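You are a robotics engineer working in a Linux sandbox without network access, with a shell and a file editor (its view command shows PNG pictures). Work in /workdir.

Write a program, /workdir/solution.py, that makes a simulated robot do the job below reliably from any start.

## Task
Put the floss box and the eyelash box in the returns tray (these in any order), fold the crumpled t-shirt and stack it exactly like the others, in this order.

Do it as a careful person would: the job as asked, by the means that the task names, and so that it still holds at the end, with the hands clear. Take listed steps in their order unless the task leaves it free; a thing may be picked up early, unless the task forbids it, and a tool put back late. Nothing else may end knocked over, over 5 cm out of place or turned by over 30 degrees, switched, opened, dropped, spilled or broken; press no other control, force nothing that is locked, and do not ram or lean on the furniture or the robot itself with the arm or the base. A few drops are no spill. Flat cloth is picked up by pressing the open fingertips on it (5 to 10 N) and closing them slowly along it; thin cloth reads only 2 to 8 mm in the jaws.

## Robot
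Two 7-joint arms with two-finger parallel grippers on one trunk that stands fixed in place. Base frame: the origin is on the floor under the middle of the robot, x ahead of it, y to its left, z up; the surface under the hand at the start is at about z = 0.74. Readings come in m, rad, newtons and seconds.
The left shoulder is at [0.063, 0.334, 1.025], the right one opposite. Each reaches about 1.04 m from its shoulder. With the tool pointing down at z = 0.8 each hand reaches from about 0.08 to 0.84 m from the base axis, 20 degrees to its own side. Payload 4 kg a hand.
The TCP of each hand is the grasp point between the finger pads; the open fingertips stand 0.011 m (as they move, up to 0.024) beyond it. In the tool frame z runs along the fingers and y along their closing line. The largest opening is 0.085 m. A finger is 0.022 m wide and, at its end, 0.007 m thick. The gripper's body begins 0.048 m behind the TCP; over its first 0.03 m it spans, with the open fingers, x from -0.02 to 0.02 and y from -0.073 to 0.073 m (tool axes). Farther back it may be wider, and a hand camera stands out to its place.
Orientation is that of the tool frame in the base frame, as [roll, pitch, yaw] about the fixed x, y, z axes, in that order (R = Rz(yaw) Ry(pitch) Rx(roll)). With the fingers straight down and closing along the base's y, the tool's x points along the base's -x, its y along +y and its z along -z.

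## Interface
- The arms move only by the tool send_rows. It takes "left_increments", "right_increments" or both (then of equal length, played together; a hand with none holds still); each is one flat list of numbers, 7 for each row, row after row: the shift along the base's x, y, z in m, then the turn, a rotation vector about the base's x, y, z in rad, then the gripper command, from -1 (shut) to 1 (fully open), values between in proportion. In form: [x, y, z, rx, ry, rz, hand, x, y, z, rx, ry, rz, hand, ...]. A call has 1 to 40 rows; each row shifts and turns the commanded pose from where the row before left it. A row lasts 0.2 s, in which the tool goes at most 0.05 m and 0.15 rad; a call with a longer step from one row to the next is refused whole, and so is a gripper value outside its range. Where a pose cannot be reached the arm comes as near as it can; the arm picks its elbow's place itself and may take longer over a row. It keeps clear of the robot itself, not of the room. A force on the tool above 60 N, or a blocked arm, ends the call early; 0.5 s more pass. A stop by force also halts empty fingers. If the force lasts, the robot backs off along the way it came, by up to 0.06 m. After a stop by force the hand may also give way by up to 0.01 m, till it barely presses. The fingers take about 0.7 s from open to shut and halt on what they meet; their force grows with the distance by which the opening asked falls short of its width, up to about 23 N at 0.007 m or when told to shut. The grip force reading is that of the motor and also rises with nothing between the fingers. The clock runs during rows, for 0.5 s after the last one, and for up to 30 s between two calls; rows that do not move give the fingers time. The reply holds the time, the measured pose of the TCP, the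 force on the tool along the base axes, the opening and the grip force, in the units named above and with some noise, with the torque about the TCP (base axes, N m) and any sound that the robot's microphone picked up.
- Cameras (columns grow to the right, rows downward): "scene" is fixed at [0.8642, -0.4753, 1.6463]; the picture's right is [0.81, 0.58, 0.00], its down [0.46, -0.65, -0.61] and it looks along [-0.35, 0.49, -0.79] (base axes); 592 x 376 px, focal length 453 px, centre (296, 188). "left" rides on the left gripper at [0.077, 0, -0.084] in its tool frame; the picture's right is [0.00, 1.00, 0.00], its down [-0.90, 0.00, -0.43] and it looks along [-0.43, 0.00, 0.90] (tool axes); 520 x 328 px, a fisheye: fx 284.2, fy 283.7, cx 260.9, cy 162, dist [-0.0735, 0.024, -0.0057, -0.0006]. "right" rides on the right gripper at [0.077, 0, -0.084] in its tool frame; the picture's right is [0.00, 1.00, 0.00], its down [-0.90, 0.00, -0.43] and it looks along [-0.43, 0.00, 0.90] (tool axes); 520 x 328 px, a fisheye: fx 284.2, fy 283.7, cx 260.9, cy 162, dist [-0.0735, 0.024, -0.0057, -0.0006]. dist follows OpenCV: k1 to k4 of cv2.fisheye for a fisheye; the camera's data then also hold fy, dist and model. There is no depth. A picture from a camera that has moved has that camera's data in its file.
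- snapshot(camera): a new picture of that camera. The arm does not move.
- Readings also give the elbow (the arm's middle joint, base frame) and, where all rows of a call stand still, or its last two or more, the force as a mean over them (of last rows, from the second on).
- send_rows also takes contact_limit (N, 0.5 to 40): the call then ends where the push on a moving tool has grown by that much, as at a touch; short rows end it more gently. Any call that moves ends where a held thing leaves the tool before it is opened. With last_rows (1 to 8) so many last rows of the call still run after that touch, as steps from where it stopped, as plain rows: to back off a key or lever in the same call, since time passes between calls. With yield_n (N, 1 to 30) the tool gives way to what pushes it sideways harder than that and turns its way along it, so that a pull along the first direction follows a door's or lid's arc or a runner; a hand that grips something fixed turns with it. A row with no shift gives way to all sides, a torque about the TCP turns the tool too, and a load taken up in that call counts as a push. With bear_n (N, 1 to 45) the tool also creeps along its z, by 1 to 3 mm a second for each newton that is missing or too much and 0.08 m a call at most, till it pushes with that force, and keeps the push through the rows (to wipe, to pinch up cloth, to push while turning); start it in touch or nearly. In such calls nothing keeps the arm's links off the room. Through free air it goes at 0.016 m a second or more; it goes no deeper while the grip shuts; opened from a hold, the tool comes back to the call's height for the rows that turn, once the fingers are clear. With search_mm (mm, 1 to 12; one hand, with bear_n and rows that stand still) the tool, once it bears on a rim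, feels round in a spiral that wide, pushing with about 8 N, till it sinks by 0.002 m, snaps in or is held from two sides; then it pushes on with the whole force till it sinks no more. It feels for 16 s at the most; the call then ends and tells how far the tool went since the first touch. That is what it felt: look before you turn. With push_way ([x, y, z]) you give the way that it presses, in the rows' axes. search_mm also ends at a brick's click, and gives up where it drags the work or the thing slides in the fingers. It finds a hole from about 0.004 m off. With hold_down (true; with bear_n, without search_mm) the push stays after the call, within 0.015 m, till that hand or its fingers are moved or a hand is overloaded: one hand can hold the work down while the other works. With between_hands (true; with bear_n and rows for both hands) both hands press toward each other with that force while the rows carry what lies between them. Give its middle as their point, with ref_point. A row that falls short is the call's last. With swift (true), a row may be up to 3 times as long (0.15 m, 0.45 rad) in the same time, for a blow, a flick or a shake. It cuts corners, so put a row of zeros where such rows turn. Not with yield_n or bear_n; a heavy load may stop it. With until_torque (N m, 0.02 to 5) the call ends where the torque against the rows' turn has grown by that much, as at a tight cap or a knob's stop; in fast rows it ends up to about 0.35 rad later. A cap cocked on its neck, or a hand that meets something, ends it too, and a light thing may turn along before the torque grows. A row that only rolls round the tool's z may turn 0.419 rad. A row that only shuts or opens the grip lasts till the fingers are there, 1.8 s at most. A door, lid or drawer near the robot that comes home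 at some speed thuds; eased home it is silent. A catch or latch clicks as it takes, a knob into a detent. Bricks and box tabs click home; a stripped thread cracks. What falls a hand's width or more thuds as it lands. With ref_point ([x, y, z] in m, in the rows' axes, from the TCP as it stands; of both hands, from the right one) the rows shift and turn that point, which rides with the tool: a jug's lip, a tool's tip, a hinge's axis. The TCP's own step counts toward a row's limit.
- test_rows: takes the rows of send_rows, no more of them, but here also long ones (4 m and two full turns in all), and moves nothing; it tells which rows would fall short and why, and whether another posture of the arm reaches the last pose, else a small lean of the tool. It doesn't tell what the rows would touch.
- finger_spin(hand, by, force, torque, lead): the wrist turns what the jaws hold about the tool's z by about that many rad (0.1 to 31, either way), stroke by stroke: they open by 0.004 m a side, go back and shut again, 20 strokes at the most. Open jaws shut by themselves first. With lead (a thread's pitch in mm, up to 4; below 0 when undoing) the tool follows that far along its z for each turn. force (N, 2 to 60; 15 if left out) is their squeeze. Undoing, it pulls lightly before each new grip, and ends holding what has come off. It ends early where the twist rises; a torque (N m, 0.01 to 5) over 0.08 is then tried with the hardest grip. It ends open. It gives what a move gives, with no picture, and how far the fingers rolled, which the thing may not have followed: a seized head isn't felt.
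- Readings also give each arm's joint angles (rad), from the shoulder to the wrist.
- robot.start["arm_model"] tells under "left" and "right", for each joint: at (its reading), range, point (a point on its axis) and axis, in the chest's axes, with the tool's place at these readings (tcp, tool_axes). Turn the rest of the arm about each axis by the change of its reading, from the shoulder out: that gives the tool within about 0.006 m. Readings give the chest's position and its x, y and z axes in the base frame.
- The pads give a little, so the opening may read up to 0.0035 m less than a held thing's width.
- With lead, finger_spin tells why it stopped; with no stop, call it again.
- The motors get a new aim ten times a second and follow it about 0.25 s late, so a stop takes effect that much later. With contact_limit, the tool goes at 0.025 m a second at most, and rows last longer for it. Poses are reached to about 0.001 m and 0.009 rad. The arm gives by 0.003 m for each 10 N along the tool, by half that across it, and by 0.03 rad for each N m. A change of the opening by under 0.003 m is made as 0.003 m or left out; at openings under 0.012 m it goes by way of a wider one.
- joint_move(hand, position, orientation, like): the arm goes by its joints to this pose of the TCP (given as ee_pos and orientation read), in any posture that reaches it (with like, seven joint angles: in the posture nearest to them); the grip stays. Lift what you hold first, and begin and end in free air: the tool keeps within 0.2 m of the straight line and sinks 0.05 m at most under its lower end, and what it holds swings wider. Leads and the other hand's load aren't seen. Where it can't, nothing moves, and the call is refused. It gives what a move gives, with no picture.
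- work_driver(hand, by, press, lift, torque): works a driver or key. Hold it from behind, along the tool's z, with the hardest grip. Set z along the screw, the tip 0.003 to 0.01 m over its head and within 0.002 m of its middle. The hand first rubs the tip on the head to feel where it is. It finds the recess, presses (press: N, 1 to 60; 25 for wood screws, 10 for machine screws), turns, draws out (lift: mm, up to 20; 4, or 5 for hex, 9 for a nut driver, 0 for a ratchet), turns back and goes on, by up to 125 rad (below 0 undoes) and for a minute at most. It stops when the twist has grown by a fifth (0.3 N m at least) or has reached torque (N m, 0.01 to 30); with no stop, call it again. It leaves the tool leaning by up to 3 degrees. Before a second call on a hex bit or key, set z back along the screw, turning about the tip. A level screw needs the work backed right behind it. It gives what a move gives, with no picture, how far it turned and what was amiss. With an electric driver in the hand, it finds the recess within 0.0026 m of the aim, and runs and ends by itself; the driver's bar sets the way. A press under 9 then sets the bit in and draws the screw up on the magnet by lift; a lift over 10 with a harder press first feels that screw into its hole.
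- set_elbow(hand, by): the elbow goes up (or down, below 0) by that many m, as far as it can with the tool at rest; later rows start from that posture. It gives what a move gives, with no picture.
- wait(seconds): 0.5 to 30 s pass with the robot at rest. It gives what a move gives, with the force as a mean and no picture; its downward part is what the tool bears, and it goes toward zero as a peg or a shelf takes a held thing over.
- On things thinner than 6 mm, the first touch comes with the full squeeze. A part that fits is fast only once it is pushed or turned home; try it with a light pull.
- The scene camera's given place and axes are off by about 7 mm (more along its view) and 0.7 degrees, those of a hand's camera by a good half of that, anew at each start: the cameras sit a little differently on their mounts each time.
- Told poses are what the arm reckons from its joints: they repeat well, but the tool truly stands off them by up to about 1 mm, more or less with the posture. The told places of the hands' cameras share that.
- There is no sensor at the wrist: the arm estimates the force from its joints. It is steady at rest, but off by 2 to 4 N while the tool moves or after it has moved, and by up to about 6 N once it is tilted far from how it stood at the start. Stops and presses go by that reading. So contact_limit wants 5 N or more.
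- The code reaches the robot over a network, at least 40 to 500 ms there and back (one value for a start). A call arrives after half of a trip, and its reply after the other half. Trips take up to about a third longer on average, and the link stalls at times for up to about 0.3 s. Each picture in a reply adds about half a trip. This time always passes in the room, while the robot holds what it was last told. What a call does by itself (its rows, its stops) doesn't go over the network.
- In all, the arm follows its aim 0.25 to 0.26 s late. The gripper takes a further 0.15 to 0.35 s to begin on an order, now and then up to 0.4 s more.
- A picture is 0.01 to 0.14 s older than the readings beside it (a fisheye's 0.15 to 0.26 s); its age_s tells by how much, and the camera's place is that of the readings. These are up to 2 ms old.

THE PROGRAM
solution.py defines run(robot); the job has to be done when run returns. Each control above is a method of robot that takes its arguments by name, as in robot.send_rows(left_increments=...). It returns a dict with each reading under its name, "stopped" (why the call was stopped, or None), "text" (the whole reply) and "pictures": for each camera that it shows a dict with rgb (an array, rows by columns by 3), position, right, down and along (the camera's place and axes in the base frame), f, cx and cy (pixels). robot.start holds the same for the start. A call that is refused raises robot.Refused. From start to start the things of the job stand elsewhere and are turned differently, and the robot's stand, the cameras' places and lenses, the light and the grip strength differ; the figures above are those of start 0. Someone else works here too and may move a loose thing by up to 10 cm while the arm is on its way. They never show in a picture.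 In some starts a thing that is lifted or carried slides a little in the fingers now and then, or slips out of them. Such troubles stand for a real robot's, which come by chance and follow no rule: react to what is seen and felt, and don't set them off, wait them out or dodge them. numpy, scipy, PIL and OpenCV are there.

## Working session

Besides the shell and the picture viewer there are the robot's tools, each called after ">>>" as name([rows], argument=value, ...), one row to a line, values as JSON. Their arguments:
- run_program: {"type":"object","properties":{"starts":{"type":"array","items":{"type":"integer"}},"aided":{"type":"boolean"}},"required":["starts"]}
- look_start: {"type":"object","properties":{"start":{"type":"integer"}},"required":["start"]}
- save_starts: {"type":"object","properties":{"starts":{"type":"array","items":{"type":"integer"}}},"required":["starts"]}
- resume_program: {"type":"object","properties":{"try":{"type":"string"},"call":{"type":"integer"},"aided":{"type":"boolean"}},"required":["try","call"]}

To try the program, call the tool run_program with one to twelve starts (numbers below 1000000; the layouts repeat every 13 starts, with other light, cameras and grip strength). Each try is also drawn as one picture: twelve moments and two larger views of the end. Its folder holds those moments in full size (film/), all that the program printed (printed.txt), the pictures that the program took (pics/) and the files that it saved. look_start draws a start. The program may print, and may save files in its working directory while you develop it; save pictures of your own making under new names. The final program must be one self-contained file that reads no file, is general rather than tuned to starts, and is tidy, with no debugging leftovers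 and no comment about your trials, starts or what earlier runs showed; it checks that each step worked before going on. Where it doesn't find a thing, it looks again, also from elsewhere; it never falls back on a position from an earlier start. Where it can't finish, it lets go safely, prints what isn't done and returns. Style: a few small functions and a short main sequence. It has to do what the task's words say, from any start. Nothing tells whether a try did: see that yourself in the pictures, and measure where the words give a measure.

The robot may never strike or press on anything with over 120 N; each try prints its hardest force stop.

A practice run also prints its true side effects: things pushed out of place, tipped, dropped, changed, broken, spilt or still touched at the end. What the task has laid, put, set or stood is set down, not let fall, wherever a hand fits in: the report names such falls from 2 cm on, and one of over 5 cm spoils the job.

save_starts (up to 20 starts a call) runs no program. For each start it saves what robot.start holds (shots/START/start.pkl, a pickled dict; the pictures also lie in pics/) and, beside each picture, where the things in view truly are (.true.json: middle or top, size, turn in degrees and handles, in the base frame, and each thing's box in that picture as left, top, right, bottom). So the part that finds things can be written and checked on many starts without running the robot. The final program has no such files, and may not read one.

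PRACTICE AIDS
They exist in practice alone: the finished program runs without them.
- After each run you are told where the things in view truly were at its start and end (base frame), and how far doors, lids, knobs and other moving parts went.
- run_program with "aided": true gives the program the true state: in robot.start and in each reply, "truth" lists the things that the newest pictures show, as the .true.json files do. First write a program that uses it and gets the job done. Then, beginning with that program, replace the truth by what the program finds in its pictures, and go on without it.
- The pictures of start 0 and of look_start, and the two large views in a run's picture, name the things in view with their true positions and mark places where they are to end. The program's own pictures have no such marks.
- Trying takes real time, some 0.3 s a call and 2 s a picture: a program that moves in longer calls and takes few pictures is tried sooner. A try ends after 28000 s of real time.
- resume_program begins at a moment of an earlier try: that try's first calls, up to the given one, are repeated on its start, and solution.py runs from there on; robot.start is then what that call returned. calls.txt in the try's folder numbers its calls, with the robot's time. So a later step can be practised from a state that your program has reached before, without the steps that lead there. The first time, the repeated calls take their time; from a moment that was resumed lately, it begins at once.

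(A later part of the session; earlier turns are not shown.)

```bash
cd /workdir; cat dev/prog.py
```

```text
"""Put two boxes in the returns tray, then fold the crumpled t-shirt and stack it on the pile.

The shirt is hung out twice to get it flat and face up. Its sides and then its lower half are laid
under the chest, and the packet is laid on the pile. Lengths are in m and angles in degrees.
"""
from collections import namedtuple
from contextlib import contextmanager, suppress
from itertools import combinations, permutations, product

import cv2
import numpy as np
from scipy.spatial.transform import Rotation

SIDE = {"left": 1, "right": -1}
OTHER = {"left": "right", "right": "left"}
TABLE = 0.74
OPEN = 0.085
UP = np.array([0.0, 0.0, 1.0])
REACH = 0.712  # from shoulder to wrist
CAMERA, SIGHT = np.array([0.077, 0, -0.084]), np.array([-0.423, 0, 0.906])  # in the tool's axes
FINGERS = [*product((-0.011, 0.011), (-0.037, 0.037), [0.02]), *product((-0.02, 0.02), np.linspace(-0.065, 0.065, 5), [-0.035])]

RES = 0.002
ORIGIN = np.array([0.40, -0.70])
GRID = ORIGIN + RES * np.stack(np.mgrid[:360, :700], -1)

# Half the outline of the spread shirt: along it from the hem, and across from its middle.
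HALF_SHIRT = np.array([(0, 0.16), (-0.26, 0.16), (-0.235, 0.205), (-0.335, 0.255), (-0.40, 0.135), (-0.445, 0.055)])
HALF_WIDTH, LENGTH = HALF_SHIRT[0, 1], -HALF_SHIRT[-1, 0]
# The line of its neck and shoulder: across from the middle, and along from the collar's point.
COLLAR = ([0, 0.028, 0.044, 0.051, 0.135], [-0.015, -0.013, -0.003, 0, -0.047])

Pose = namedtuple("Pose", "position turn opening")
Block = namedtuple("Block", "name colour size")


class Trouble(Exception):
    """A step did not work."""


P = dict(taper=0.02, mid=(0.065, 0.07))


def note(*words):
    pass


# ---------------------------------------------------------------- geometry

def heading(yaw):
    return np.array([np.cos(np.radians(yaw)), np.sin(np.radians(yaw))])


def bearing(vector):
    return np.degrees(np.arctan2(vector[1], vector[0]))


def wrap(angle, period=360.0):
    return (angle + period / 2) % period - period / 2


def distance(a, b):
    return np.linalg.norm(np.subtract(a, b), axis=-1)


def share(value, low, high):
    return np.clip((value - low) / (high - low), 0, 1)


class Frame:
    """A place on the table with a heading; s runs along the heading and t to its left."""

    def __init__(self, origin, yaw, size=None):
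        self.origin, self.yaw, self.size = np.array(origin[:2], float), yaw, size
        self.axes = np.array([heading(yaw), heading(yaw + 90)])

    def at(self, s, t, *z):
        return np.append(self.origin + np.array([s, t]) @ self.axes, z)

    def local(self, points):
        return (np.asarray(points)[..., :2] - self.origin) @ self.axes.T

    def gap(self, points):
        """How far points lie outside the frame's rectangle."""
        return (abs(self.local(points)) - np.array(self.size[:2]) / 2).max(-1)


def rectangle(points):
    """The smallest rectangle round the points, heading along its long side, away from the robot."""
    centre, size, angle = cv2.minAreaRect((points * 1000).astype(np.float32))
    yaw = angle if size[0] >= size[1] else angle + 90
    return Frame(np.array(centre) / 1000, wrap(yaw, 180), np.sort(size)[::-1] / 1000 + RES)


def area(outline):
    return cv2.contourArea(outline.astype(np.float32))


def turned(turn, axis, angle):
    return Rotation.from_rotvec(np.radians(angle) * np.asarray(axis)) * turn


def between(first, second, part):
    return Rotation.from_rotvec(part * (second * first.inv()).as_rotvec()) * first


def tool(yaw, lean=0.0, toward=None):
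    """Fingers down with the camera toward yaw, then leant so that they point toward a heading."""
    upright = Rotation.from_euler("xz", [180, yaw], degrees=True)
    return turned(upright, [*heading((yaw if toward is None else toward) - 90), 0], lean)


def tips_at(point, turn, opening=0.0):
    """The pose that has the fingertips round a point, with their lowest corner at its height."""
    axes = turn.as_matrix()
    beyond = np.sqrt(0.057 ** 2 - (opening / 2 - 0.0055) ** 2) - 0.0325
    rise = 0.011 * abs(axes[2, 0]) + (opening / 2 + 0.007) * abs(axes[2, 1])
    return Pose(np.asarray(point) - beyond * axes[:, 2] + rise * UP, turn, opening)


def shifted(pose, by):
    return pose._replace(position=pose.position + by)


def shoulder(hand):
    return np.array([0.063, SIDE[hand] * 0.334, 1.025])


def wrist_from_shoulder(hand, pose):
    return pose.position - 0.31 * pose.turn.as_matrix()[:, 2] - shoulder(hand)


def in_reach(hand, pose):
    return np.linalg.norm(wrist_from_shoulder(hand, pose)) < REACH


def within_reach(hand, pose):
    """The pose drawn level toward the shoulder as far as the arm needs."""
    *out, up = wrist_from_shoulder(hand, pose)
    excess = max(0, np.hypot(*out) - np.sqrt(REACH ** 2 - up ** 2))
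    return shifted(pose, [*-excess * heading(bearing(out)), 0])


def looking(hand, spot):
    """The pose from which a hand's camera looks down on a spot as steeply as the arm allows."""
    outward = bearing(spot - shoulder(hand)[:2])
    for turn in (tool(0, 25), tool(outward, 35), tool(outward, 45), tool(outward, 55)):
        pose = Pose(np.array([*spot, TABLE]) - turn.apply(CAMERA + 0.47 * SIGHT), turn, OPEN)
        if in_reach(hand, pose):
            break
    return within_reach(hand, pose)


def resting(hand, clear_of=0.0):
    """The pose in which a hand waits on its own side, clear of a y where the other works."""
    return looking(hand, [0.654, SIDE[hand] * np.clip(0.33 + SIDE[hand] * clear_of, 0.33, 0.65)])


# ---------------------------------------------------------------- arms

class Arms:
    """Moves the hands through poses; a step is a dict from hand to Pose."""

    def __init__(self, robot):
        self.robot, self.state = robot, dict(robot.start)
        self.opening = {hand: OPEN for hand in SIDE}

    def pose(self, hand):
        turn = Rotation.from_euler("xyz", self.state[hand + "_orientation"])
        return Pose(np.array(self.state[hand + "_ee_pos"]), turn, self.opening[hand])

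    def width(self, hand):
        return self.state[hand + "_grip_width"]

    def rows(self, steps, speed):
        now = {hand: self.pose(hand) for step in steps for hand in step}
        rows = {hand: [] for hand in now}
        for step in steps:
            goal = {**now, **step}
            shifts = {hand: goal[hand].position - now[hand].position for hand in now}
            turns = {hand: (goal[hand].turn * now[hand].turn.inv()).as_rotvec() for hand in now}
            count = 1 + int(max(max(np.linalg.norm(shifts[hand]) / (0.2 * speed), np.linalg.norm(turns[hand]) / 0.145) for hand in now))
            for hand in now:
                for opening in np.linspace(now[hand].opening, goal[hand].opening, count + 1)[1:]:
                    rows[hand].append([*shifts[hand] / count, *turns[hand] / count, np.clip(2 * opening / OPEN - 1, -1, 1)])
            now = goal
        return {hand + "_increments": np.array(rows[hand]) for hand in now}, now

    def send(self, rows, **options):
        reply = self.robot.send_rows(**{key: np.ravel(part).tolist() for key, part in rows.items()}, **options)
        self.state.update(reply)
        return reply["stopped"]

    def go(self, *steps, speed=0.24, **options):
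        """Goes through the steps; returns whether a contact limit ended the move."""
        for _ in range(2):
            rows, goal = self.rows(steps, speed)
            self.opening.update({hand: pose.opening for hand, pose in goal.items()})
            for first in range(0, max(map(len, rows.values())), 40):
                stopped = self.send({key: part[first:first + 40] for key, part in rows.items()}, **options)
                if stopped and "contact_limit" in options:
                    return True
                if stopped:
                    raise Trouble(f"a move was stopped: {stopped}")
            if all(distance(self.pose(hand).position, pose.position) < 0.012 for hand, pose in goal.items()):
                return False
            note("short", {hand: (pose.position.round(3), self.pose(hand).position.round(3), self.state[hand + "_joint angles"]) for hand, pose in goal.items()})
            steps = (goal, goal)
        raise Trouble("a hand did not reach its place")

    def grip(self, hands, opening):
        self.opening.update({hand: opening for hand in hands})
        self.send({hand + "_increments": [0] * 6 + [2 * opening / OPEN - 1] for hand in hands})

    def shift(self, hands, by, **options):
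        return self.go({hand: shifted(self.pose(hand), by) for hand in hands}, **options)

    def rise(self, hands, by):
        self.go({hand: within_reach(hand, shifted(self.pose(hand), by * UP)) for hand in hands})

    def unfold(self):
        """Brings both arms into the posture that reaches over the table."""
        for hand in SIDE:
            pose = resting(hand)
            self.state.update(self.robot.joint_move(
                hand=hand, position=pose.position.tolist(), orientation=pose.turn.as_euler("xyz").tolist(),
                like=[0, 0.6, 0, 1.3, 0, 1.2, 0]))


def let_go(arms):
    """Lowers whatever the hands hold onto what lies below, opens them and lifts them clear."""
    holding = [hand for hand in SIDE if arms.width(hand) > arms.opening[hand] + 0.0008]
    lower = {hand: shifted(arms.pose(hand), (TABLE + 0.03 - arms.pose(hand).position[2]) * UP) for hand in holding}
    with suppress(Trouble, arms.robot.Refused):
        if holding:
            arms.go(lower, contact_limit=8)
    for hand in SIDE:
        with suppress(Trouble, arms.robot.Refused):
            arms.grip([hand], min(OPEN, arms.width(hand) + 0.025))
            arms.rise([hand], max(0, 0.95 - arms.pose(hand).position[2]))


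@contextmanager
def attempt(arms):
    """A step that may fail and be tried anew."""
    try:
        yield
    except Trouble as trouble:
        print("Trying again:", trouble)
        let_go(arms)


# ---------------------------------------------------------------- seeing

class View:
    """A picture that can be laid flat on any level plane."""

    def __init__(self, picture, mount=np.zeros(3)):
        self.picture = picture
        self.axes = np.array([picture[key] for key in ("right", "down", "along")], float)
        self.position = np.array(picture["position"]) + mount @ self.axes
        self.colours = cv2.GaussianBlur(picture["rgb"].astype(np.float32), (0, 0), 0.6)
        if picture.get("model") == "fisheye":
            v, u = np.indices(self.colours.shape[:2])
            u, v = abs(u - picture["cx"]), v - picture["cy"]
            fingers = (u > 82) & (v > np.maximum(36, 0.9 * u - 105))
            self.colours[fingers | (np.hypot(u, v) > 270)] = np.nan
        seen = self.flat(TABLE)[GRID[..., 0] > 0.52]
        seen = seen[np.isfinite(seen[:, 0])]
        green = seen @ [-1, 2, -1]
        table = np.median(seen[green >= np.percentile(green, 70)], 0)
        self.colours = np.dstack([self.colours / table, share(self.colours[..., 1], 250, 240)]).astype(np.float32)

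    def flat(self, z):
        """Over GRID at height z: red, green and blue as shares of the table's, and 1 where not burnt out."""
        rays = (np.dstack([GRID, np.full(GRID.shape[:2], z)]) - self.position) @ self.axes.T
        off = np.hypot(rays[..., 0], rays[..., 1]) + 1e-9
        angle = np.minimum(np.arctan2(off, rays[..., 2]), 1.4)
        lens = self.picture
        fisheye = lens.get("model") == "fisheye"
        radius = angle * np.polyval([*lens["dist"][::-1], 1], angle ** 2) if fisheye else np.tan(angle)
        pixels = rays[..., :2] * (lens["f"] * radius / off)[..., None] + [lens["cx"], lens["cy"]]
        return cv2.remap(self.colours, pixels.astype(np.float32), None, cv2.INTER_LINEAR, borderValue=(np.nan,) * 4)


def mount_error(pictures):
    """How far a hand's camera sits off its told place, from where it sees the open fingertips."""
    light = np.max([cv2.GaussianBlur(p["rgb"].max(2).astype(np.float32), (0, 0), 0.8) for p in pictures], 0)
    marks = []
    for window in (light[185:262, 135:205], light[185:262, 315:385][:, ::-1]):
        dark = window < np.percentile(window, [3, 70]) @ [0.7, 0.3]
        marks += [np.argmax(dark.sum(1) > 2), 70 - np.argmax(dark.sum(0)[::-1] > 2)]
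    left_top, left_in, right_top, right_in = marks
    error = np.array([right_in - left_in + 1, 50 - left_top - right_top, 64 - left_in - right_in]) * [0.00027, 0.0003, 0.0005]
    return error if abs(error).max() < 0.011 and abs(left_top - right_top) < 6 else np.zeros(3)


def whiteness(picture):
    return np.mean(picture["rgb"][20:230, 100:420].min(2) > 245)


class Eyes:
    """Takes views with the hands' cameras."""

    def __init__(self, arms):
        self.arms, self.burnt = arms, dict.fromkeys(SIDE, 0)
        taken = {hand: [arms.robot.start["pictures"][hand]] for hand in SIDE}
        for x, y in ((0.654, 0.33), (0.77, 0.33), (0.72, 0.14)):
            self.aim({hand: (x, side * y) for hand, side in SIDE.items()})
            for hand in SIDE:
                taken[hand].append(self.picture(hand))
        self.mount = {hand: mount_error(taken[hand]) for hand in SIDE}
        self.first = [View(picture, self.mount[hand]) for hand in self.good for picture in taken[hand]]

    @property
    def good(self):
        """The hands whose pictures have not stayed burnt out, or else the better one."""
        return [hand for hand in SIDE if self.burnt[hand] <= max(0.04, min(self.burnt.values()))]

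    def aim(self, spots):
        step = {hand: looking(hand, spot) for hand, spot in spots.items()}
        for hand in set(SIDE) - set(step):
            step[hand] = resting(hand, step[OTHER[hand]].position[1])
        self.arms.go(step, step)

    def picture(self, hand):
        """A picture, taken anew a few times while part of it is burnt out."""
        taken = []
        while len(taken) < 6 and all(whiteness(picture) > 0.015 for picture in taken):
            taken.append(self.arms.robot.snapshot(camera=hand)["pictures"][hand])
        best = min(taken, key=whiteness)
        self.burnt[hand] = max(self.burnt[hand], whiteness(best))
        if len(taken) > 1: note("retaken", hand, [round(whiteness(p), 3) for p in taken], self.good)
        return best

    def view(self, hand):
        return View(self.picture(hand), self.mount[hand])

    def from_above(self, spot):
        """One view from over a spot, or from as near to it as a working camera gets."""
        hand = max(self.good, key=lambda hand: SIDE[hand] * spot[1])
        self.aim({hand: (np.clip(spot[0], 0.56, 0.8), spot[1])})
        view = self.view(hand)
        return view if hand in self.good else self.from_above(spot)

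    def from_both_sides(self, x, y):
        if len(self.good) == 2:
            self.aim({hand: (x, y + side * 0.14) for hand, side in SIDE.items()})
            views = [self.view(hand) for hand in SIDE]
            if len(self.good) == 2:
                return views
< truncated lines 353-563 >
...   if not -0.002 < arms.width(hand) - box.size[1] < 0.004:
        raise Trouble(f"the {box.name} is not in the fingers")


def set_box(arms, table, hand, box, place, floor):
    """Carries the held box low over the table and sets it down on a floor."""
    lean = np.degrees(np.arccos(-arms.pose(hand).turn.as_matrix()[2, 2].clip(-1, 1)))
    down = tips_at([*place.origin, floor + 0.003], tool(place.yaw, lean), box.size[1])._replace(opening=arms.opening[hand])
    arms.go({hand: shifted(arms.pose(hand), 0.053 * UP)}, {hand: shifted(down, (TABLE + 0.053 - floor) * UP)})
    check_box(arms, hand, box)
    table.places[box] = place
    arms.go({hand: down}, contact_limit=10)
    if arms.pose(hand).position[2] > down.position[2] + 0.015:
        raise Trouble(f"something is in the way under the {box.name}")
    arms.grip([hand], box.size[1] + 0.01)
    arms.rise([hand], 0.06)
    arms.rise([hand], 0.1)


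def hand_over_place(table, box):
    """A free place near the edge that both hands reach."""
    shirt = max(outlines((merged(table.eyes.first, cloth, TABLE) > 0.55) & (table.pile.gap(GRID) > 0.05)), key=area)
    spots = [np.array([table.edge + x, y]) for x in (0.065, 0.09) for y in np.arange(-0.3, -0.1, 0.01)]
    room = lambda spot: min(distance(shirt, spot).min(), table.room(spot), 0.075) + 0.05 * spot[1]
    return Frame(max((spot for spot in spots if cv2.pointPolygonTest(shirt.astype(np.float32), tuple(spot), False) < 0), key=room), -55, box.size)


def return_box(arms, table, box, along, yaw):
    """Puts a box in the tray, so far along it and so turned."""
    for _ in range(8):
        table.find(TRAY)
        table.find(box)
        tray = table.places[TRAY]
        if tray.gap(table.places[box].origin) < -0.02:
            return
        with attempt(arms):
            hand = pick_box(arms, table, box)
            if hand == "left":
                set_box(arms, table, hand, box, Frame(tray.at(along, 0), wrap(tray.yaw + yaw + 5, 180) - 5, box.size), TABLE + 0.004)
            else:
                set_box(arms, table, hand, box, hand_over_place(table, box), TABLE)
    raise Trouble(f"the {box.name} did not get into the tray")


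# ---------------------------------------------------------------- the shirt

def pinch(arms, table, grasps, opening, z=TABLE - 0.0005):
    """Presses the open fingertips on the cloth and shuts them; grasps go from hand to (spot, turn)."""
    empty = list(grasps)
    for inward in (0, 0.006, 0.012):
        down = {}
        for hand in empty:
            spot, turn = grasps[hand]
            down[hand] = tips_at([*spot + inward * heading(bearing(table.shirt_centre - spot)), z - inward / 10], turn, opening)
        arms.go({hand: shifted(pose, 0.06 * UP) for hand, pose in down.items()})
        arms.go(down, down, speed=0.1)
        arms.grip(empty, 0)
        empty = [hand for hand in empty if arms.width(hand) < 0.0008]
        if not empty:
            break
        note("missed", empty)
        arms.rise(empty, 0.03)
    check_hold(arms, grasps)


def check_hold(arms, hands):
    note("snap")
    note("hold", {hand: (arms.width(hand), arms.state[hand + "_ft_force"], arms.state[hand + "_finger_force"]) for hand in hands})
    if min(arms.width(hand) for hand in hands) < 0.0008:
        raise Trouble("the cloth is not in the fingers")


def release(arms, hands, opening):
    arms.grip(hands, opening)
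    arms.rise(hands, 0.07)


def hang(arms, table, middle, half_spans, way_up, way_down):
    """Lifts the pinched shirt, draws it taut from one half span toward another and lays it down.

    A point of a way gives the distance from the table's edge, the height and the hands' lean.
    """
    def abreast(half_span, out, z, lean):
        spots = {hand: np.array([table.edge + out, middle + side * half_span]) for hand, side in SIDE.items()}
        return {hand: tips_at([*spot, max(z, table.height(spot) + 0.006)], tool(0, lean)) for hand, spot in spots.items()}

    half_span, widest = min(half_spans), half_spans[1]
    arms.go(*(abreast(half_span, *point) for point in way_up), speed=0.2)
    if arms.go(abreast(widest, *way_up[-1]), contact_limit=8):
        widest = distance(*(arms.pose(hand).position for hand in SIDE)) / 2 - 0.004
    note("hang", half_spans, widest)
    check_hold(arms, SIDE)
    arms.go(*(abreast(widest, *point) for point in way_down), speed=0.2)
    release(arms, SIDE, 0.03)


def tips_of(table, outline):
    """A tip of the shirt for each hand: its ends if it lies stretched out, or else the two handiest corners."""
    hull = cv2.convexHull(outline[table.room(outline) > 0.025].astype(np.float32))[:, 0].astype(float)
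    if area(outline) > 0.07 or np.ptp(outline[:, 1]) > 0.44:
        return hull[hull[:, 1].argmax()], hull[hull[:, 1].argmin()]
    corners = max(combinations(hull, 3), key=lambda three: distance(three, np.roll(three, 1, 0)).sum())
    return min(permutations(corners, 2), key=lambda two: distance(two, [shoulder(hand)[:2] for hand in SIDE]).sum())


def tip_grasp(table, hand, outline, tip, ahead):
    """The spot and turn for pinching a tip, as square to it as reach and the things beside it allow."""
    inward = bearing(outline[distance(outline, tip) < 0.05].mean(0) - tip)
    wish = ahead + np.clip(wrap(inward - ahead), -55, 55)

    def cost(choice):
        inset, twist, lean = choice
        pose = tips_at([*tip + inset * heading(inward), TABLE], tool(wish + twist, lean), 0.06)
        cramped = max(0, 0.008 - table.room(pose.position + pose.turn.apply(FINGERS)).min())
        return not in_reach(hand, shifted(pose, 0.06 * UP)), 300 * cramped + 30 * inset + abs(twist) / 60 + lean / 45

    inset, twist, lean = min(product((0.012, 0.024, 0.036), range(-90, 91, 10), (0, 12, 25, 45)), key=cost)
    note("tip", hand, inset, round(wish), twist, lean)
    return tip + inset * heading(inward), tool(wish + twist, lean)


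def hang_by_tips(arms, table, outline):
    """Lifts a crumpled shirt by two tips, lets it down past the table's edge and draws it onto the table."""
    tips = tips_of(table, outline)
    ahead = np.clip(wrap(bearing(tips[0] - tips[1]) - 98), -40, 40)
    grasps = {hand: tip_grasp(table, hand, outline, tip, ahead) for hand, tip in zip(SIDE, tips)}
    note("tips", np.round(tips, 3).tolist(), ahead, {hand: (g[0].round(3), g[1].as_euler("xyz", True).round()) for hand, g in grasps.items()})
    pinch(arms, table, grasps, 0.06, TABLE)
    hang(arms, table, table.lane(np.array([(0, HALF_WIDTH), (0.25, HALF_WIDTH)])), (min(distance(*tips) / 2, 0.17), 0.22),
         [(0.15, 0.93, 10), (0.1, 1.13, 20), (-0.05, 1.13, 20)],
         [(-0.05, 0.97, 20), (0.14, 0.84, 25), (0.275, 0.83, 35), (0.3, 0.75, 35)])


def near_end(outline):
    """The frame at the middle of the shirt's near end, heading into the shirt, with its width as size."""
    corners = [outline[np.argmin(outline @ heading(-side * 40))] for side in SIDE.values()]
    rough = Frame(np.mean(corners, 0), bearing(corners[0] - corners[1]) - 90)
    body = rectangle(outline[rough.local(outline)[:, 0] < 0.14])
    end = Frame(body.origin, rough.yaw + wrap(body.yaw - rough.yaw, 90))
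    s, t = end.local(outline).T
    sides = [np.median(t[(abs(s) < 0.05) & (side * t > 0)]) for side in SIDE.values()]
    return Frame(end.at(np.median(s[(s < 0) & (abs(t) < 0.06)]), np.mean(sides)), end.yaw, sides[0] - sides[1])


def hem_corners(outline, hem):
    """The left and right corners of the near end, in its frame."""
    local = hem.local(outline)
    return np.array([local[np.argmax(local @ (-1, side))] for side in SIDE.values()])


def hem_shows(outline):
    hem = near_end(outline)
    corners = hem_corners(outline, hem)
    note("hem", hem.origin.round(3), round(hem.yaw, 1), round(hem.size, 3), corners.round(3).tolist(), round(hem.local(outline)[:, 0].max(), 3), round(area(outline), 4))
    return area(outline) > 0.068 and -0.035 < hem.size / 2 - HALF_WIDTH < 0.02 and abs(corners[:, 1]).min() > 0.095


def hang_by_hem(arms, table, outline):
    """Lifts the shirt by its hem and lays it down again collar first, toward the robot."""
    hem = near_end(outline)
    corners = hem_corners(outline, hem)
    grasps = {hand: (hem.at(s + 0.011, t - SIDE[hand] * 0.01), tool(hem.yaw, 25)) for hand, (s, t) in zip(SIDE, corners)}
    pinch(arms, table, grasps, 0.035)
    half_span = distance(*corners) / 2 - 0.012
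    hang(arms, table, table.middle + corners[:, 1].mean(), (half_span, min(half_span + 0.02, HALF_WIDTH - 0.015)),
         [(0.175, 0.96, 35), (0.305, 1.22, 60), (0.465, 1.22, 80)],
         [(0.47, 1.19, 80), (0.435, 1.14, 72), (0.205, 0.9, 45), (0.065, 0.77, 28), (0.017, 0.747, 25)])


def spread_shirt(arms, table):
    """Gets the shirt's body to lie flat with its hem at the robot; returns its outline."""
    for count in range(8):
        outline = table.shirt()
        hem = near_end(outline)
        with attempt(arms):
            if not hem_shows(outline):
                hang_by_tips(arms, table, outline)
            elif min(distance(collar_of(outline, hem, side), hem.origin) for side in SIDE.values()) < LENGTH - 0.04:
                hang_by_hem(arms, table, outline)
            elif hem.size < 2 * HALF_WIDTH - 0.025 and count < 3:
                hang_by_hem(arms, table, outline)
            else:
                return outline
    raise Trouble("the shirt does not lie flat")


def collar_of(outline, hem, side):
    """The middle of the line through the collar's two points, told by a side that is not yet folded."""
    s, t = hem.local(outline).T
    across = side * np.arange(-0.028, 0.081, 0.004)
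    shape = np.interp(abs(across), *COLLAR)

    def misfit(middle):
        top = np.array([np.max(s[abs(t - middle - by) < 0.003], initial=0) for by in across]) - shape
        return np.std(top), np.mean(top), middle

    best = min(map(misfit, side * (hem.size / 2 - HALF_WIDTH) + np.arange(-0.04, 0.041, 0.002)))
    note("collar", np.round(best, 4), np.round([np.max(s[abs(t - best[2] - by) < 0.003], initial=0) for by in np.arange(-0.1, 0.101, 0.01)], 3))
    return hem.at(*best[1:])


def fold_side(arms, table, hem, collar, side, far):
    """Pinches both ends of a fold line, lifts it till the side hangs free, and lays the side under the body."""
    shirt = Frame(hem, bearing(collar - hem))
    half = table.pile.size[1] / 2
    holds = {far: (distance(hem, collar) - 0.04, half - P["taper"], 0.004, tool(shirt.yaw - SIDE[far] * 10, 48)),
             OTHER[far]: (0.014, half - 0.006, -0.004, tool(shirt.yaw + SIDE[far] * 5, 25))}

    def holding(inward, z):
        return {hand: tips_at(shirt.at(s + taut, side * (t - inward), TABLE + z), turn) for hand, (s, t, taut, turn) in holds.items()}

    arms.go({hand: pose._replace(opening=0.035) for hand, pose in holding(0, 0.17).items()})
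    pinch(arms, table, {hand: (shirt.at(s, side * t), turn) for hand, (s, t, _, turn) in holds.items()}, 0.035)
    arms.go(holding(0.15, 0.18), speed=0.15)
    check_hold(arms, SIDE)
    arms.go(holding(*P["mid"]), holding(0.003, 0.008), speed=0.12)
    release(arms, SIDE, 0.025)
    arms.go({far: Pose(shirt.at(0.27, SIDE[far] * 0.2, 0.98), arms.pose(far).turn, 0.025)})


def edge_of(outline, shirt, side, s):
    """How far the cloth reaches to one side at that place along the shirt."""
    local = shirt.local(outline)
    return np.max(side * local[abs(local[:, 0] - s) < 0.004, 1], initial=0)


def strip_of(outline):
    """The frame at the collar's end of the strip, on its middle line."""
    rough = rectangle(outline)
    along = np.linspace(-0.15, 0.15, 16)
    left, right = (np.array([edge_of(outline, rough, side, s) for s in along]) for side in SIDE.values())
    slope, offset = np.polyfit(along, (left - right) / 2, 1)
    strip = Frame(rough.at(0, offset), rough.yaw + np.degrees(slope))
    note("strip", strip.origin.round(3), round(strip.yaw, 1), rough.size.round(3), (left + right)[::3].round(3), round(area(outline) / np.prod(rough.size), 2))
    return Frame(strip.at(strip.local(outline)[:, 0].max(), 0), strip.yaw)


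def fold_sides(arms, table, outline):
    """Folds the flat shirt to a strip as wide as the pile; returns the strip."""
    hem = near_end(outline)
    middle = hem.origin
    far = "left" if hem.at(LENGTH, 0)[1] > 0 else "right"
    for side, width in ((-SIDE[far], HALF_WIDTH + table.pile.size[1] / 2), (SIDE[far], table.pile.size[1])):
        for _ in range(3):
            with attempt(arms):
                fold_side(arms, table, middle, collar_of(outline, hem, side), side, far)
            outline = table.shirt(TABLE + 0.008)
            hem = near_end(outline)
            note("fold", side, hem.origin.round(3), round(hem.yaw, 1), round(hem.size, 3))
            if hem.size < width + 0.025:
                break
        else:
            raise Trouble("a side of the shirt did not fold")
        middle = hem.at(0, side * (HALF_WIDTH - hem.size / 2))
    return strip_of(outline)


def stack(arms, table, strip):
    pass


def smooth(arms, pile):
    """Pats the new top of the pile flat with the backs of the open fingers."""
    hand = "left" if pile.origin[1] > 0 else "right"
    for s in (-0.09, -0.04, 0.01, 0.06):
        down = tips_at(pile.at(s, 0, TABLE + pile.size[2] + 0.012), tool(pile.yaw, 55), 0.06)
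        arms.go({hand: shifted(down, 0.06 * UP)}, {hand: down}, {hand: down}, {hand: shifted(down, 0.06 * UP)}, speed=0.15)


def check_pile(table):
    """Compares the pile with what it was before the shirt came."""
    before = table.pile
    colours = table.eyes.from_above(before.origin).flat(TABLE + before.size[2] + 0.02)
    note("done", table)
    note("print", np.nanmean(orange(colours)[before.gap(GRID) < 0]), [(before.gap(o).max().round(3), (area(o) / np.prod(before.size[:2])).round(2)) for o in outlines(cloth(colours) > 0.55)])
    if not any(before.gap(outline).max() < 0.025 and area(outline) > 0.75 * np.prod(before.size[:2]) for outline in outlines(cloth(colours) > 0.55)):
        raise Trouble("the shirt does not lie square on the pile")
    if np.nanmean(orange(colours)[before.gap(GRID) < 0]) < 0.015:
        raise Trouble("the shirt's print does not face up")


def fold_and_stack(arms, table):
    for _ in range(2):
        with attempt(arms):
            stack(arms, table, fold_sides(arms, table, spread_shirt(arms, table)))
            break
    else:
        raise Trouble("the shirt did not get onto the pile")
    smooth(arms, table.pile)
    check_pile(table)


def run(robot):
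    arms = Arms(robot)
    to_do = ["eyelash box into the tray", "floss box into the tray", "t-shirt folded and stacked"]
    try:
        arms.unfold()
        table = Table(Eyes(arms))
        return_box(arms, table, EYELASH, -0.04, -90)
        to_do.pop(0)
        return_box(arms, table, FLOSS, 0.039, 0)
        to_do.pop(0)
        fold_and_stack(arms, table)
    except (Trouble, robot.Refused) as trouble:
        print(f"Not done: {', '.join(to_do)} ({trouble})")
        let_go(arms)
```

```bash
cd /workdir; cat dev/exp2.py; cat solution.py | head -50; cat dev/seq.py
```

```text
import sys,glob,json,os; sys.path.insert(0,'/workdir/dev')
import prog,harness
from prog import *
from exp import PILE,final,side,SH
def leans_for(pile):
    left=np.clip(pile.yaw-bearing(pile.origin-shoulder('left')[:2]),15,55)
    return {'left':left,'right':np.clip(72-left,25,50)}
class Hold:
    def __init__(s,pile,t): s.lean=leans_for(pile); s.t=t; s.pile=pile; s.top=TABLE+pile.size[2]
    def turn(s,frame,hand,roll): return turned(tool(frame.yaw-SIDE[hand]*90,s.lean[hand]),[*-frame.axes[1],0],roll)
    def at(s,frame,a,z,roll): return {h:tips_at(frame.at(a,SIDE[h]*s.t[h],z),s.turn(frame,h,roll)) for h in SIDE}
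    def p(s,a,z,roll): return s.at(s.pile,a,s.top+z,roll)
    def far(s,limit,reach=0.726,roll=90):
        return next(a for a in np.arange(limit,-0.1,-0.002) if all(np.linalg.norm(wrist_from_shoulder(h,p))<reach for z in (0.16,0.215) for h,p in s.p(a,z,roll).items()))
TH=[]
def measure(arms,H,tag,pic=True):
    r=arms.robot.snapshot(camera='right'); t={x['name']:x for x in r.get('truth',[])}
    if pic:
        r=arms.robot.snapshot(camera='scene'); t.update({x['name']:x for x in r.get('truth',[])}); c=r['pictures']['scene']
        g=np.stack(np.mgrid[0.17:-0.15:170j,0.15:-0.15:160j],-1)@H.pile.axes+H.pile.origin
        q=(np.dstack([g,np.full(g.shape[:2],H.top+0.015)])-c['position'])@np.array([c[k] for k in ('right','down','along')]).T
        im=cv2.remap(np.ascontiguousarray(c['rgb'][...,::-1]),(q[...,:2]/q[...,2:]*c['f']+[c['cx'],c['cy']]).astype(np.float32),None,cv2.INTER_CUBIC)
        cv2.putText(im,tag,(2,12),0,.4,(255,0,0),1); TH.append(im); cv2.imwrite('lays.png',np.hstack(TH))
    t=t.get('pink t-shirt'); p=PILE[harness.start_no()%13]; f=Frame(p[:2],p[2]); mm=lambda a:(1000*f.local(a)).round().astype(int).tolist()
    if t:
        c=sorted(mm(t['corners'])); prog.note('LAY',tag,'neck',mm(t['neck']),int(1000*(t['neck'][2]-H.top)),'fold',sorted(c[:2],key=lambda p:p[1]),'sh',sorted(c[2:],key=lambda p:p[1]),'own',mm(t['own_corners']),'top',t['top_z'],'w',[arms.width(h) for h in SIDE])
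def lay(arms,H,L,tag):
    far=H.far(L.get('far',0.055),L['reach']); p=H.p; h=L.get('h',0.215)
    D=L['D'] if 'D' in L else np.clip(3*(0.05-far),0,0.08); n=L.get('n',2)
    run=-D*heading(H.pile.yaw+L.get('side',0))
    back=lambda step,f:{k:shifted(v,[*run*f,0]) for k,v in step.items()}
    first=back(p(far,h,90),1); end=p(0.015-H.pile.size[0]/2,0.012,65)
    arms.go(p(min(far-D,0),h+0.01,88),first,speed=0.12); arms.robot.wait(seconds=1.5)
    if tag=='first': measure(arms,H,'hang',False)
    if D>0.01:
        e=L.get('e',0.015)
        way=[back(p(far,h-e*(i==n),90),1-i/n) for i in range(1,n+1)]+[p(far-0.008,h-e-0.048,90)]
        way+=[p(far+(0.015-H.pile.size[0]/2-far)*f,(h-e-0.048)*(1-f)+0.012*f,90-25*f) for f in (0.25,0.42,0.57,0.72,0.86)]+[end]; v=0.249
    else: way=[p(far,0.195,90),end]; v=L.get('v',0.12)
    t0=arms.robot.clock; arms.go(*way,speed=v); t0=arms.robot.clock-t0; measure(arms,H,f"{tag} {L['name']} {far*1000:.0f}"); prog.note('took',round(t0,2),'D',D)
def truth(table,tag):
    final(table,tag); t=table.eyes.arms.robot.truth.get('pink t-shirt'); p=PILE[harness.start_no()%13]; f=Frame(p[:2],p[2]); mm=lambda a:(1000*f.local(a)).round().astype(int).tolist()
    if t: prog.note('TRUE',tag,sorted(mm(t['corners'])),'neck',mm(t['neck']),'top',t['top_z'])
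def push(arms,table,V):
    pile=table.pile; top=TABLE+pile.size[2]
    for side in (1,-1):
        at=lambda s,t,z:{'right':tips_at(pile.at(s,side*t,top+z),tool(pile.yaw,V['plean']))}
        for s in (0.085,0.05):
            arms.go(at(s,0.14,0.07),at(s,0.14,0.004)); arms.go(at(s,V['pt'],0.004),at(s,V['pt'],0.004),speed=0.05); arms.go(at(s,0.13,0.01),at(s,0.14,0.07),speed=0.1)
def loosen(arms):
    loose={h:shifted(arms.pose(h),0.008*UP)._replace(opening=0.028) for h in SIDE}
    arms.go(loose,loose,speed=0.02)
    out={h:shifted(p,p.turn.apply([0,0,-0.05])) for h,p in loose.items()}
    arms.go(out,{h:shifted(p,0.08*UP+p.turn.apply([0,0,-0.06])) for h,p in out.items()},speed=0.15)
def lift(arms,table,strip,V):
    pile=table.pile=find_pile(table.eyes,table.pile.origin,feel_top(arms,table.pile)); H=Hold(pile,V['t']); prog.note('leans',H.lean)
    crease=Frame(strip.at(-pile.size[0]-V['short'],0),strip.yaw)
    pinch(arms,table,{h:(crease.at(0,SIDE[h]*H.t[h]),H.turn(crease,h,0)) for h in SIDE},V['o'])
    arms.go(H.at(crease,0.02,TABLE+0.08,15),H.at(crease,0.09,TABLE+0.235,45),H.at(crease,0.09,TABLE+0.3,70),H.p(-0.06,0.24,85),speed=0.15)
    check_hold(arms,SIDE); return H
def trial(arms,table,strip,V):
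    H=lift(arms,table,strip,V)
    for i,L in enumerate(V['lays']): lay(arms,H,L,'try' if i else 'first')
    loosen(arms); truth(table,str(harness.start_no()))
    if len(V['lays'])==1:
        push(arms,table,V); truth(table,'push'); smooth(arms,table.pile); truth(table,'pat')
    side(table)
def full(robot,V):
    def fold_and_stack(arms,table):
        prog.note('V',V)
        V.get('fold',trial)(arms,table,fold_sides(arms,table,spread_shirt(arms,table)),V)
    prog.fold_and_stack=fold_and_stack; prog.P.update({k:V[k] for k in prog.P if k in V})
    harness.go(robot,prog)
if __name__=='__main__':
    for k,p in PILE.items():
        print(k,[round(Hold(Frame(p[:2],p[2],(0.224,0.185,0.06)),dict(left=t,right=0.04)).far(0.12,r),3) for t in (0.045,0.058) for r in (0.71,0.718,0.726)])
import sys; sys.path.insert(0,'/workdir/dev')
import exp2,harness
k=harness.start_no(); L=k%13
A=[dict(name='r718',reach=.718,D=.07),dict(name='tan',reach=.726,D=.085,side=35),dict(name='r71',reach=.71,D=.09),dict(name='tan718',reach=.718,D=.085,side=35),
   dict(name='n3',reach=.718,D=.135,n=3),dict(name='stat',reach=.728,D=0),dict(name='early',reach=.718,D=.07,e=.033),dict(name='r70',reach=.70,D=.096,e=.01,h=.205)]
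if L==12: A=[a for a in A if 'side' not in a]
j=k//13%4*2
V=dict(t=dict(left=0.058 if L==4 else 0.045,right=0.04),short=0.014,o=0.06,plean=55,pt=(0.085,0.07)[k%2],mid=((0.065,0.07),(0.085,0.06))[k//2%2],
       lays=A[j:]+A[:j] if L in (4,12) else [dict(name='real',reach=.722)])
def run(robot):
    exp2.full(robot,V)
import sys,glob,cv2,numpy as np
R=[cv2.imread(f) for r in sys.argv[1:] for f in sorted(glob.glob(f'/workdir/runs/{r}_*/seq.png'))]; w=max(r.shape[1] for r in R)
cv2.imwrite('/workdir/tmp/z.png',np.vstack([np.pad(r,((0,0),(0,w-r.shape[1]),(0,0))) for r in R]))
```

```bash
cd /workdir; sed -n 350,566p dev/prog.py
```

```text
            if len(self.good) == 2:
                return views
        return [self.from_above((x, y + side * 0.1)) for side in SIDE.values()]


def pinkness(c):
    return c[..., 3] * ((c[..., 0] + c[..., 2]) / 2 - c[..., 1]) / np.sqrt(c[..., :3].mean(-1) + 0.05)


def cloth(c):
    """About 1 on the shirts and 0 on the table."""
    pink = pinkness(c)
    return pink / np.percentile(np.append(pink[pink > 0.17], 0.3), 60)


def teal(c):
    return share((c[..., 1] - c[..., 0]) / (c[..., 1] + 0.1), 0.05, 0.2)


def orange(c):
    return share((np.minimum(c[..., 0] - 0.1, c[..., 1]) - c[..., 2]) / (c[..., 1] + 0.1), 0.04, 0.18)


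def grey(c):
    return share(pinkness(c), 0.03, 0.08) * share(pinkness(c), 0.22, 0.17) * share(c[..., 1], 1.05, 0.95)


def glare(c):
    """A glossy lid that the light has turned white."""
    tint = np.hypot(c[..., 0] - c[..., 1], c[..., 2] - c[..., 1]) / (c[..., 1] + 0.1)
    return share(tint, 0.05, 0.11) * share(c[..., 1], 0.95, 1.05) * share(pinkness(c), 0.25, 0.2)


FLOSS = Block("floss box", teal, (0.08, 0.045, 0.024))
EYELASH = Block("eyelash box", orange, (0.085, 0.05, 0.02))
TRAY = Block("returns tray", grey, (0.19, 0.13, 0.04))


def fit_block(views, block, allowed, glossy=False):
    """How well the block's outline fits at its best allowed place (up to 1), and that place."""
    def evidence(view):
        levels = [view.flat(TABLE + z) for z in (0.004, block.size[2])]
        return np.min([np.maximum(block.colour(c), glossy * glare(c)) for c in levels], 0)

    seen = np.nan_to_num(np.fmax.reduce([evidence(view) for view in views]), nan=0.5).astype(np.float32)
    half = int(0.7 * block.size[0] / RES) + 5
    cells = RES * np.stack(np.mgrid[-half:half + 1, -half:half + 1], -1)

    def fit_at(yaw):
        gap = Frame((0, 0), yaw, block.size).gap(cells)
        inside = share(gap, RES / 2, -RES / 2) * (gap > -0.016)
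        outside = share(gap, -RES / 2, RES / 2) * (gap < 0.008)
        fit = allowed * cv2.filter2D(seen, -1, inside / inside.sum() - outside / outside.sum())
        return fit.max(), yaw, np.unravel_index(fit.argmax(), fit.shape)

    rough = max(map(fit_at, range(0, 180, 10)))[1]
    fit, yaw, cell = max(map(fit_at, range(rough - 6, rough + 7)))
    note("fit", block.name, round(fit, 2), GRID[cell].round(3), wrap(yaw, 180))
    return fit, Frame(GRID[cell], wrap(yaw, 180), block.size)


def merged(views, score, z):
    """A score over GRID, taken mostly from the view that looks most steeply down on each place."""
    total, weights = 0, 1e-9
    for view in views:
        colours = view.flat(z)
        weight = np.nan_to_num(colours[..., 3] + 0.03) / (0.1 + distance(GRID, view.position[:2])) ** 4
        total, weights = total + weight * np.nan_to_num(score(colours)), weights + weight
    return total / weights


def outlines(mask):
    """The outlines of a mask's larger patches, as points on the table, the largest first."""
    kernel = np.ones((3, 3), np.uint8)
    mask = cv2.morphologyEx(cv2.morphologyEx(mask.astype(np.uint8), cv2.MORPH_CLOSE, kernel), cv2.MORPH_OPEN, kernel)
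    found = [ORIGIN + RES * c[:, 0, ::-1] for c in cv2.findContours(mask, cv2.RETR_EXTERNAL, cv2.CHAIN_APPROX_NONE)[0]]
    return sorted((outline for outline in found if area(outline) > 0.015), key=area, reverse=True)


def table_edge(views):
    """The x of the table's near edge."""
    light = merged(views, lambda c: c[..., 1], TABLE)[:90, abs(GRID[0, :, 1]) < 0.25]
    return GRID[np.argmax(np.median(light, 1) > 0.7), 0, 0]


def find_pile(eyes, near=None, top=None):
    """The top of the pile, heading toward its collar; its size is length, width and height."""
    if near is None:
        found = outlines(merged(eyes.first, cloth, TABLE + 0.05) > 0.55)
        near = rectangle(max(found, key=lambda o: area(o) / np.prod(rectangle(o).size))).origin if found else (0.8, -0.3)
    for by in ((0, 0), (-0.04, 0.05), (0, -0.08)):
        spot = np.add(near, by)
        above = eyes.from_above(spot)
        z = top or level_of(near, above, eyes.from_above(spot * (1, 0.5) - (0.04, 0))) + 0.005
        for outline in outlines(cloth(above.flat(z - 0.009)) > 0.55):
            pile = rectangle(outline)
            if distance(pile.origin, near) < 0.13 and area(outline) > 0.85 * np.prod(pile.size):
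                along = pile.local(outline)[:, 0]
                ends = [np.median(end * along[end * along > 0.35 * pile.size[0]]) for end in (1, -1)]
                note("pile", pile.origin.round(3), round(pile.yaw, 1), pile.size.round(3), round(z, 4), np.round(ends, 3))
                return Frame(pile.origin, pile.yaw + 180 * (ends[0] > ends[1]), (*pile.size, z - TABLE))
    raise Trouble("the pile is not to be seen")


def level_of(spot, first, second):
    """The height at which two views agree best about the cloth round a spot."""
    middle = distance(GRID, spot) < 0.09
    return min(np.arange(TABLE + 0.01, TABLE + 0.14, 0.003), key=lambda z: np.nanmean(abs(cloth(first.flat(z)) - cloth(second.flat(z)))[middle]))


def feel_top(arms, pile):
    """The height of the pile's top, felt with the fingertips."""
    hand = "left" if pile.origin[1] > 0 else "right"
    seen = tips_at(pile.at(-0.07, 0, TABLE + pile.size[2]), tool(0, 25))
    arms.go({hand: shifted(seen, 0.1 * UP), OTHER[hand]: resting(OTHER[hand])}, {hand: shifted(seen, 0.025 * UP)})
    touched = arms.go({hand: shifted(seen, -0.02 * UP)}, contact_limit=6)
    error = arms.pose(hand).position[2] - seen.position[2]
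    note("felt", touched, round(TABLE + pile.size[2] + error, 4), arms.state[hand + "_ft_force"])
    arms.rise([hand], 0.1)
    return TABLE + pile.size[2] + touched * error


class Table:
    """Where things were last seen, and the lane between tray and pile in which the shirt is folded."""

    def __init__(self, eyes):
        self.eyes, self.places = eyes, {}
        self.edge = table_edge([view for view in eyes.first if view.axes[2, 2] < -0.97])
        for block in (TRAY, FLOSS, EYELASH):
            if not self.spot(block, eyes.first):
                self.find(block)
        self.pile = find_pile(eyes)
        self.middle = self.lane(HALF_SHIRT * (-1, 1))
        note("table", self.edge, self.edge + 0.004, self.middle)

    def spot(self, block, views, nearby=False, least=0.4):
        """Notes where the views show a block, if they do; nearby keeps to its last place."""
        allowed = (GRID[..., 0] > self.edge) & (abs(GRID[..., 1]) < 0.56)
        if nearby:
            allowed &= distance(GRID, self.places[block].origin) < 0.125
        for other in set(self.places) - {block, TRAY} if block is not TRAY else ():
            allowed &= self.places[other].gap(GRID) > 0.005
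        fit, place = fit_block(views, block, allowed, glossy=nearby and block is not TRAY)
        if fit > least:
            self.places[block] = place
        return fit > least

    def find(self, block):
        """Looks for a block round its last place, and then all over the table."""
        round_it = [self.places[block].origin + by for by in ((-0.06, 0), (-0.1, 0.12), (-0.1, -0.12), (0.08, 0)) if block in self.places]
        all_over = [(x, y) for x in (0.56, 0.78) for y in (0.35, 0.1, -0.1, -0.35)]
        for spots, nearby, least in ((round_it, True, 0.55), (all_over, False, 0.4)):
            if any(self.spot(block, [self.eyes.from_above(spot)], nearby, least) for spot in spots):
                return
        raise Trouble(f"the {block.name} is not to be seen")

    def lane(self, half):
        """The y at which a shape, given by its left half from the table's edge on, has the most room."""
        half = np.vstack([np.linspace(a, b, 10) for a, b in zip(half, half[1:])])
        shape = np.vstack([half, half * (1, -1)])
        return max(np.arange(-0.15, 0.15, 0.005), key=lambda y: min(self.room(shape + (self.edge, y)).min(), 0.045) - 0.2 * abs(y))

    def room(self, points):
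        """How far points lie from both tray and pile."""
        return np.minimum(self.places[TRAY].gap(points), self.pile.gap(points))

    def height(self, spot):
        """The height of what stands under a hand at that spot."""
        return TABLE + max(thing.size[2] * (thing.gap(spot) < 0.055) for thing in (self.places[TRAY], self.pile))

    def shirt(self, z=TABLE + 0.006):
        """The outline of the loose shirt."""
        for x, by in ((0.69, 0), (0.62, 0.05), (0.76, -0.05)):
            views = self.eyes.from_both_sides(x, self.middle + by)
            found = outlines((merged(views, cloth, z) > 0.55) & (self.pile.gap(GRID) > 0.008))
            if found:
                note("outline", views, found[0])
                self.shirt_centre = found[0].mean(0)
                return found[0]
        raise Trouble("the shirt is not to be seen")


# ---------------------------------------------------------------- the boxes

def box_grasp(place, lean, opening):
    grasp = tips_at([*place.origin, TABLE + 0.003], tool(wrap(place.yaw + 50, 180) - 50, lean), place.size[1])
    return grasp._replace(opening=opening)


def pick_box(arms, table, box):
    """Grips a box with the left hand, or with the right where only that reaches; returns the hand."""
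    hand, lean = ("left", 20) if in_reach("left", shifted(box_grasp(table.places[box], 20, OPEN), 0.08 * UP)) else ("right", 0)
    for _ in range(3):
        place, aside = table.places[box], {OTHER[hand]: resting(OTHER[hand])}
        above, hover = ({hand: within_reach(hand, shifted(box_grasp(place, lean, OPEN), z * UP)), **aside} for z in (0.18, 0.08))
        arms.go(above, hover, hover)
        if hand in table.eyes.good and not table.spot(box, [table.eyes.view(hand)], nearby=True):
            raise Trouble(f"the {box.name} has gone from under the hand")
        now = table.places[box]
        if distance(now.origin, place.origin) < 0.015 and abs(wrap(now.yaw - place.yaw, 180)) < 10:
            break
    grasp = box_grasp(now, lean, box.size[1] + 0.026)
    arms.go({hand: shifted(grasp, 0.03 * UP)})
    if arms.go({hand: grasp}, contact_limit=10):
        raise Trouble(f"the fingers did not get round the {box.name}")
    arms.grip([hand], box.size[1] - 0.0035)
    check_box(arms, hand, box)
    return hand


def check_box(arms, hand, box):
    note("box", arms.width(hand), arms.state[hand + "_finger_force"])
    if not -0.002 < arms.width(hand) - box.size[1] < 0.004:
        raise Trouble(f"the {box.name} is not in the fingers")


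def set_box(arms, table, hand, box, place, floor):
```

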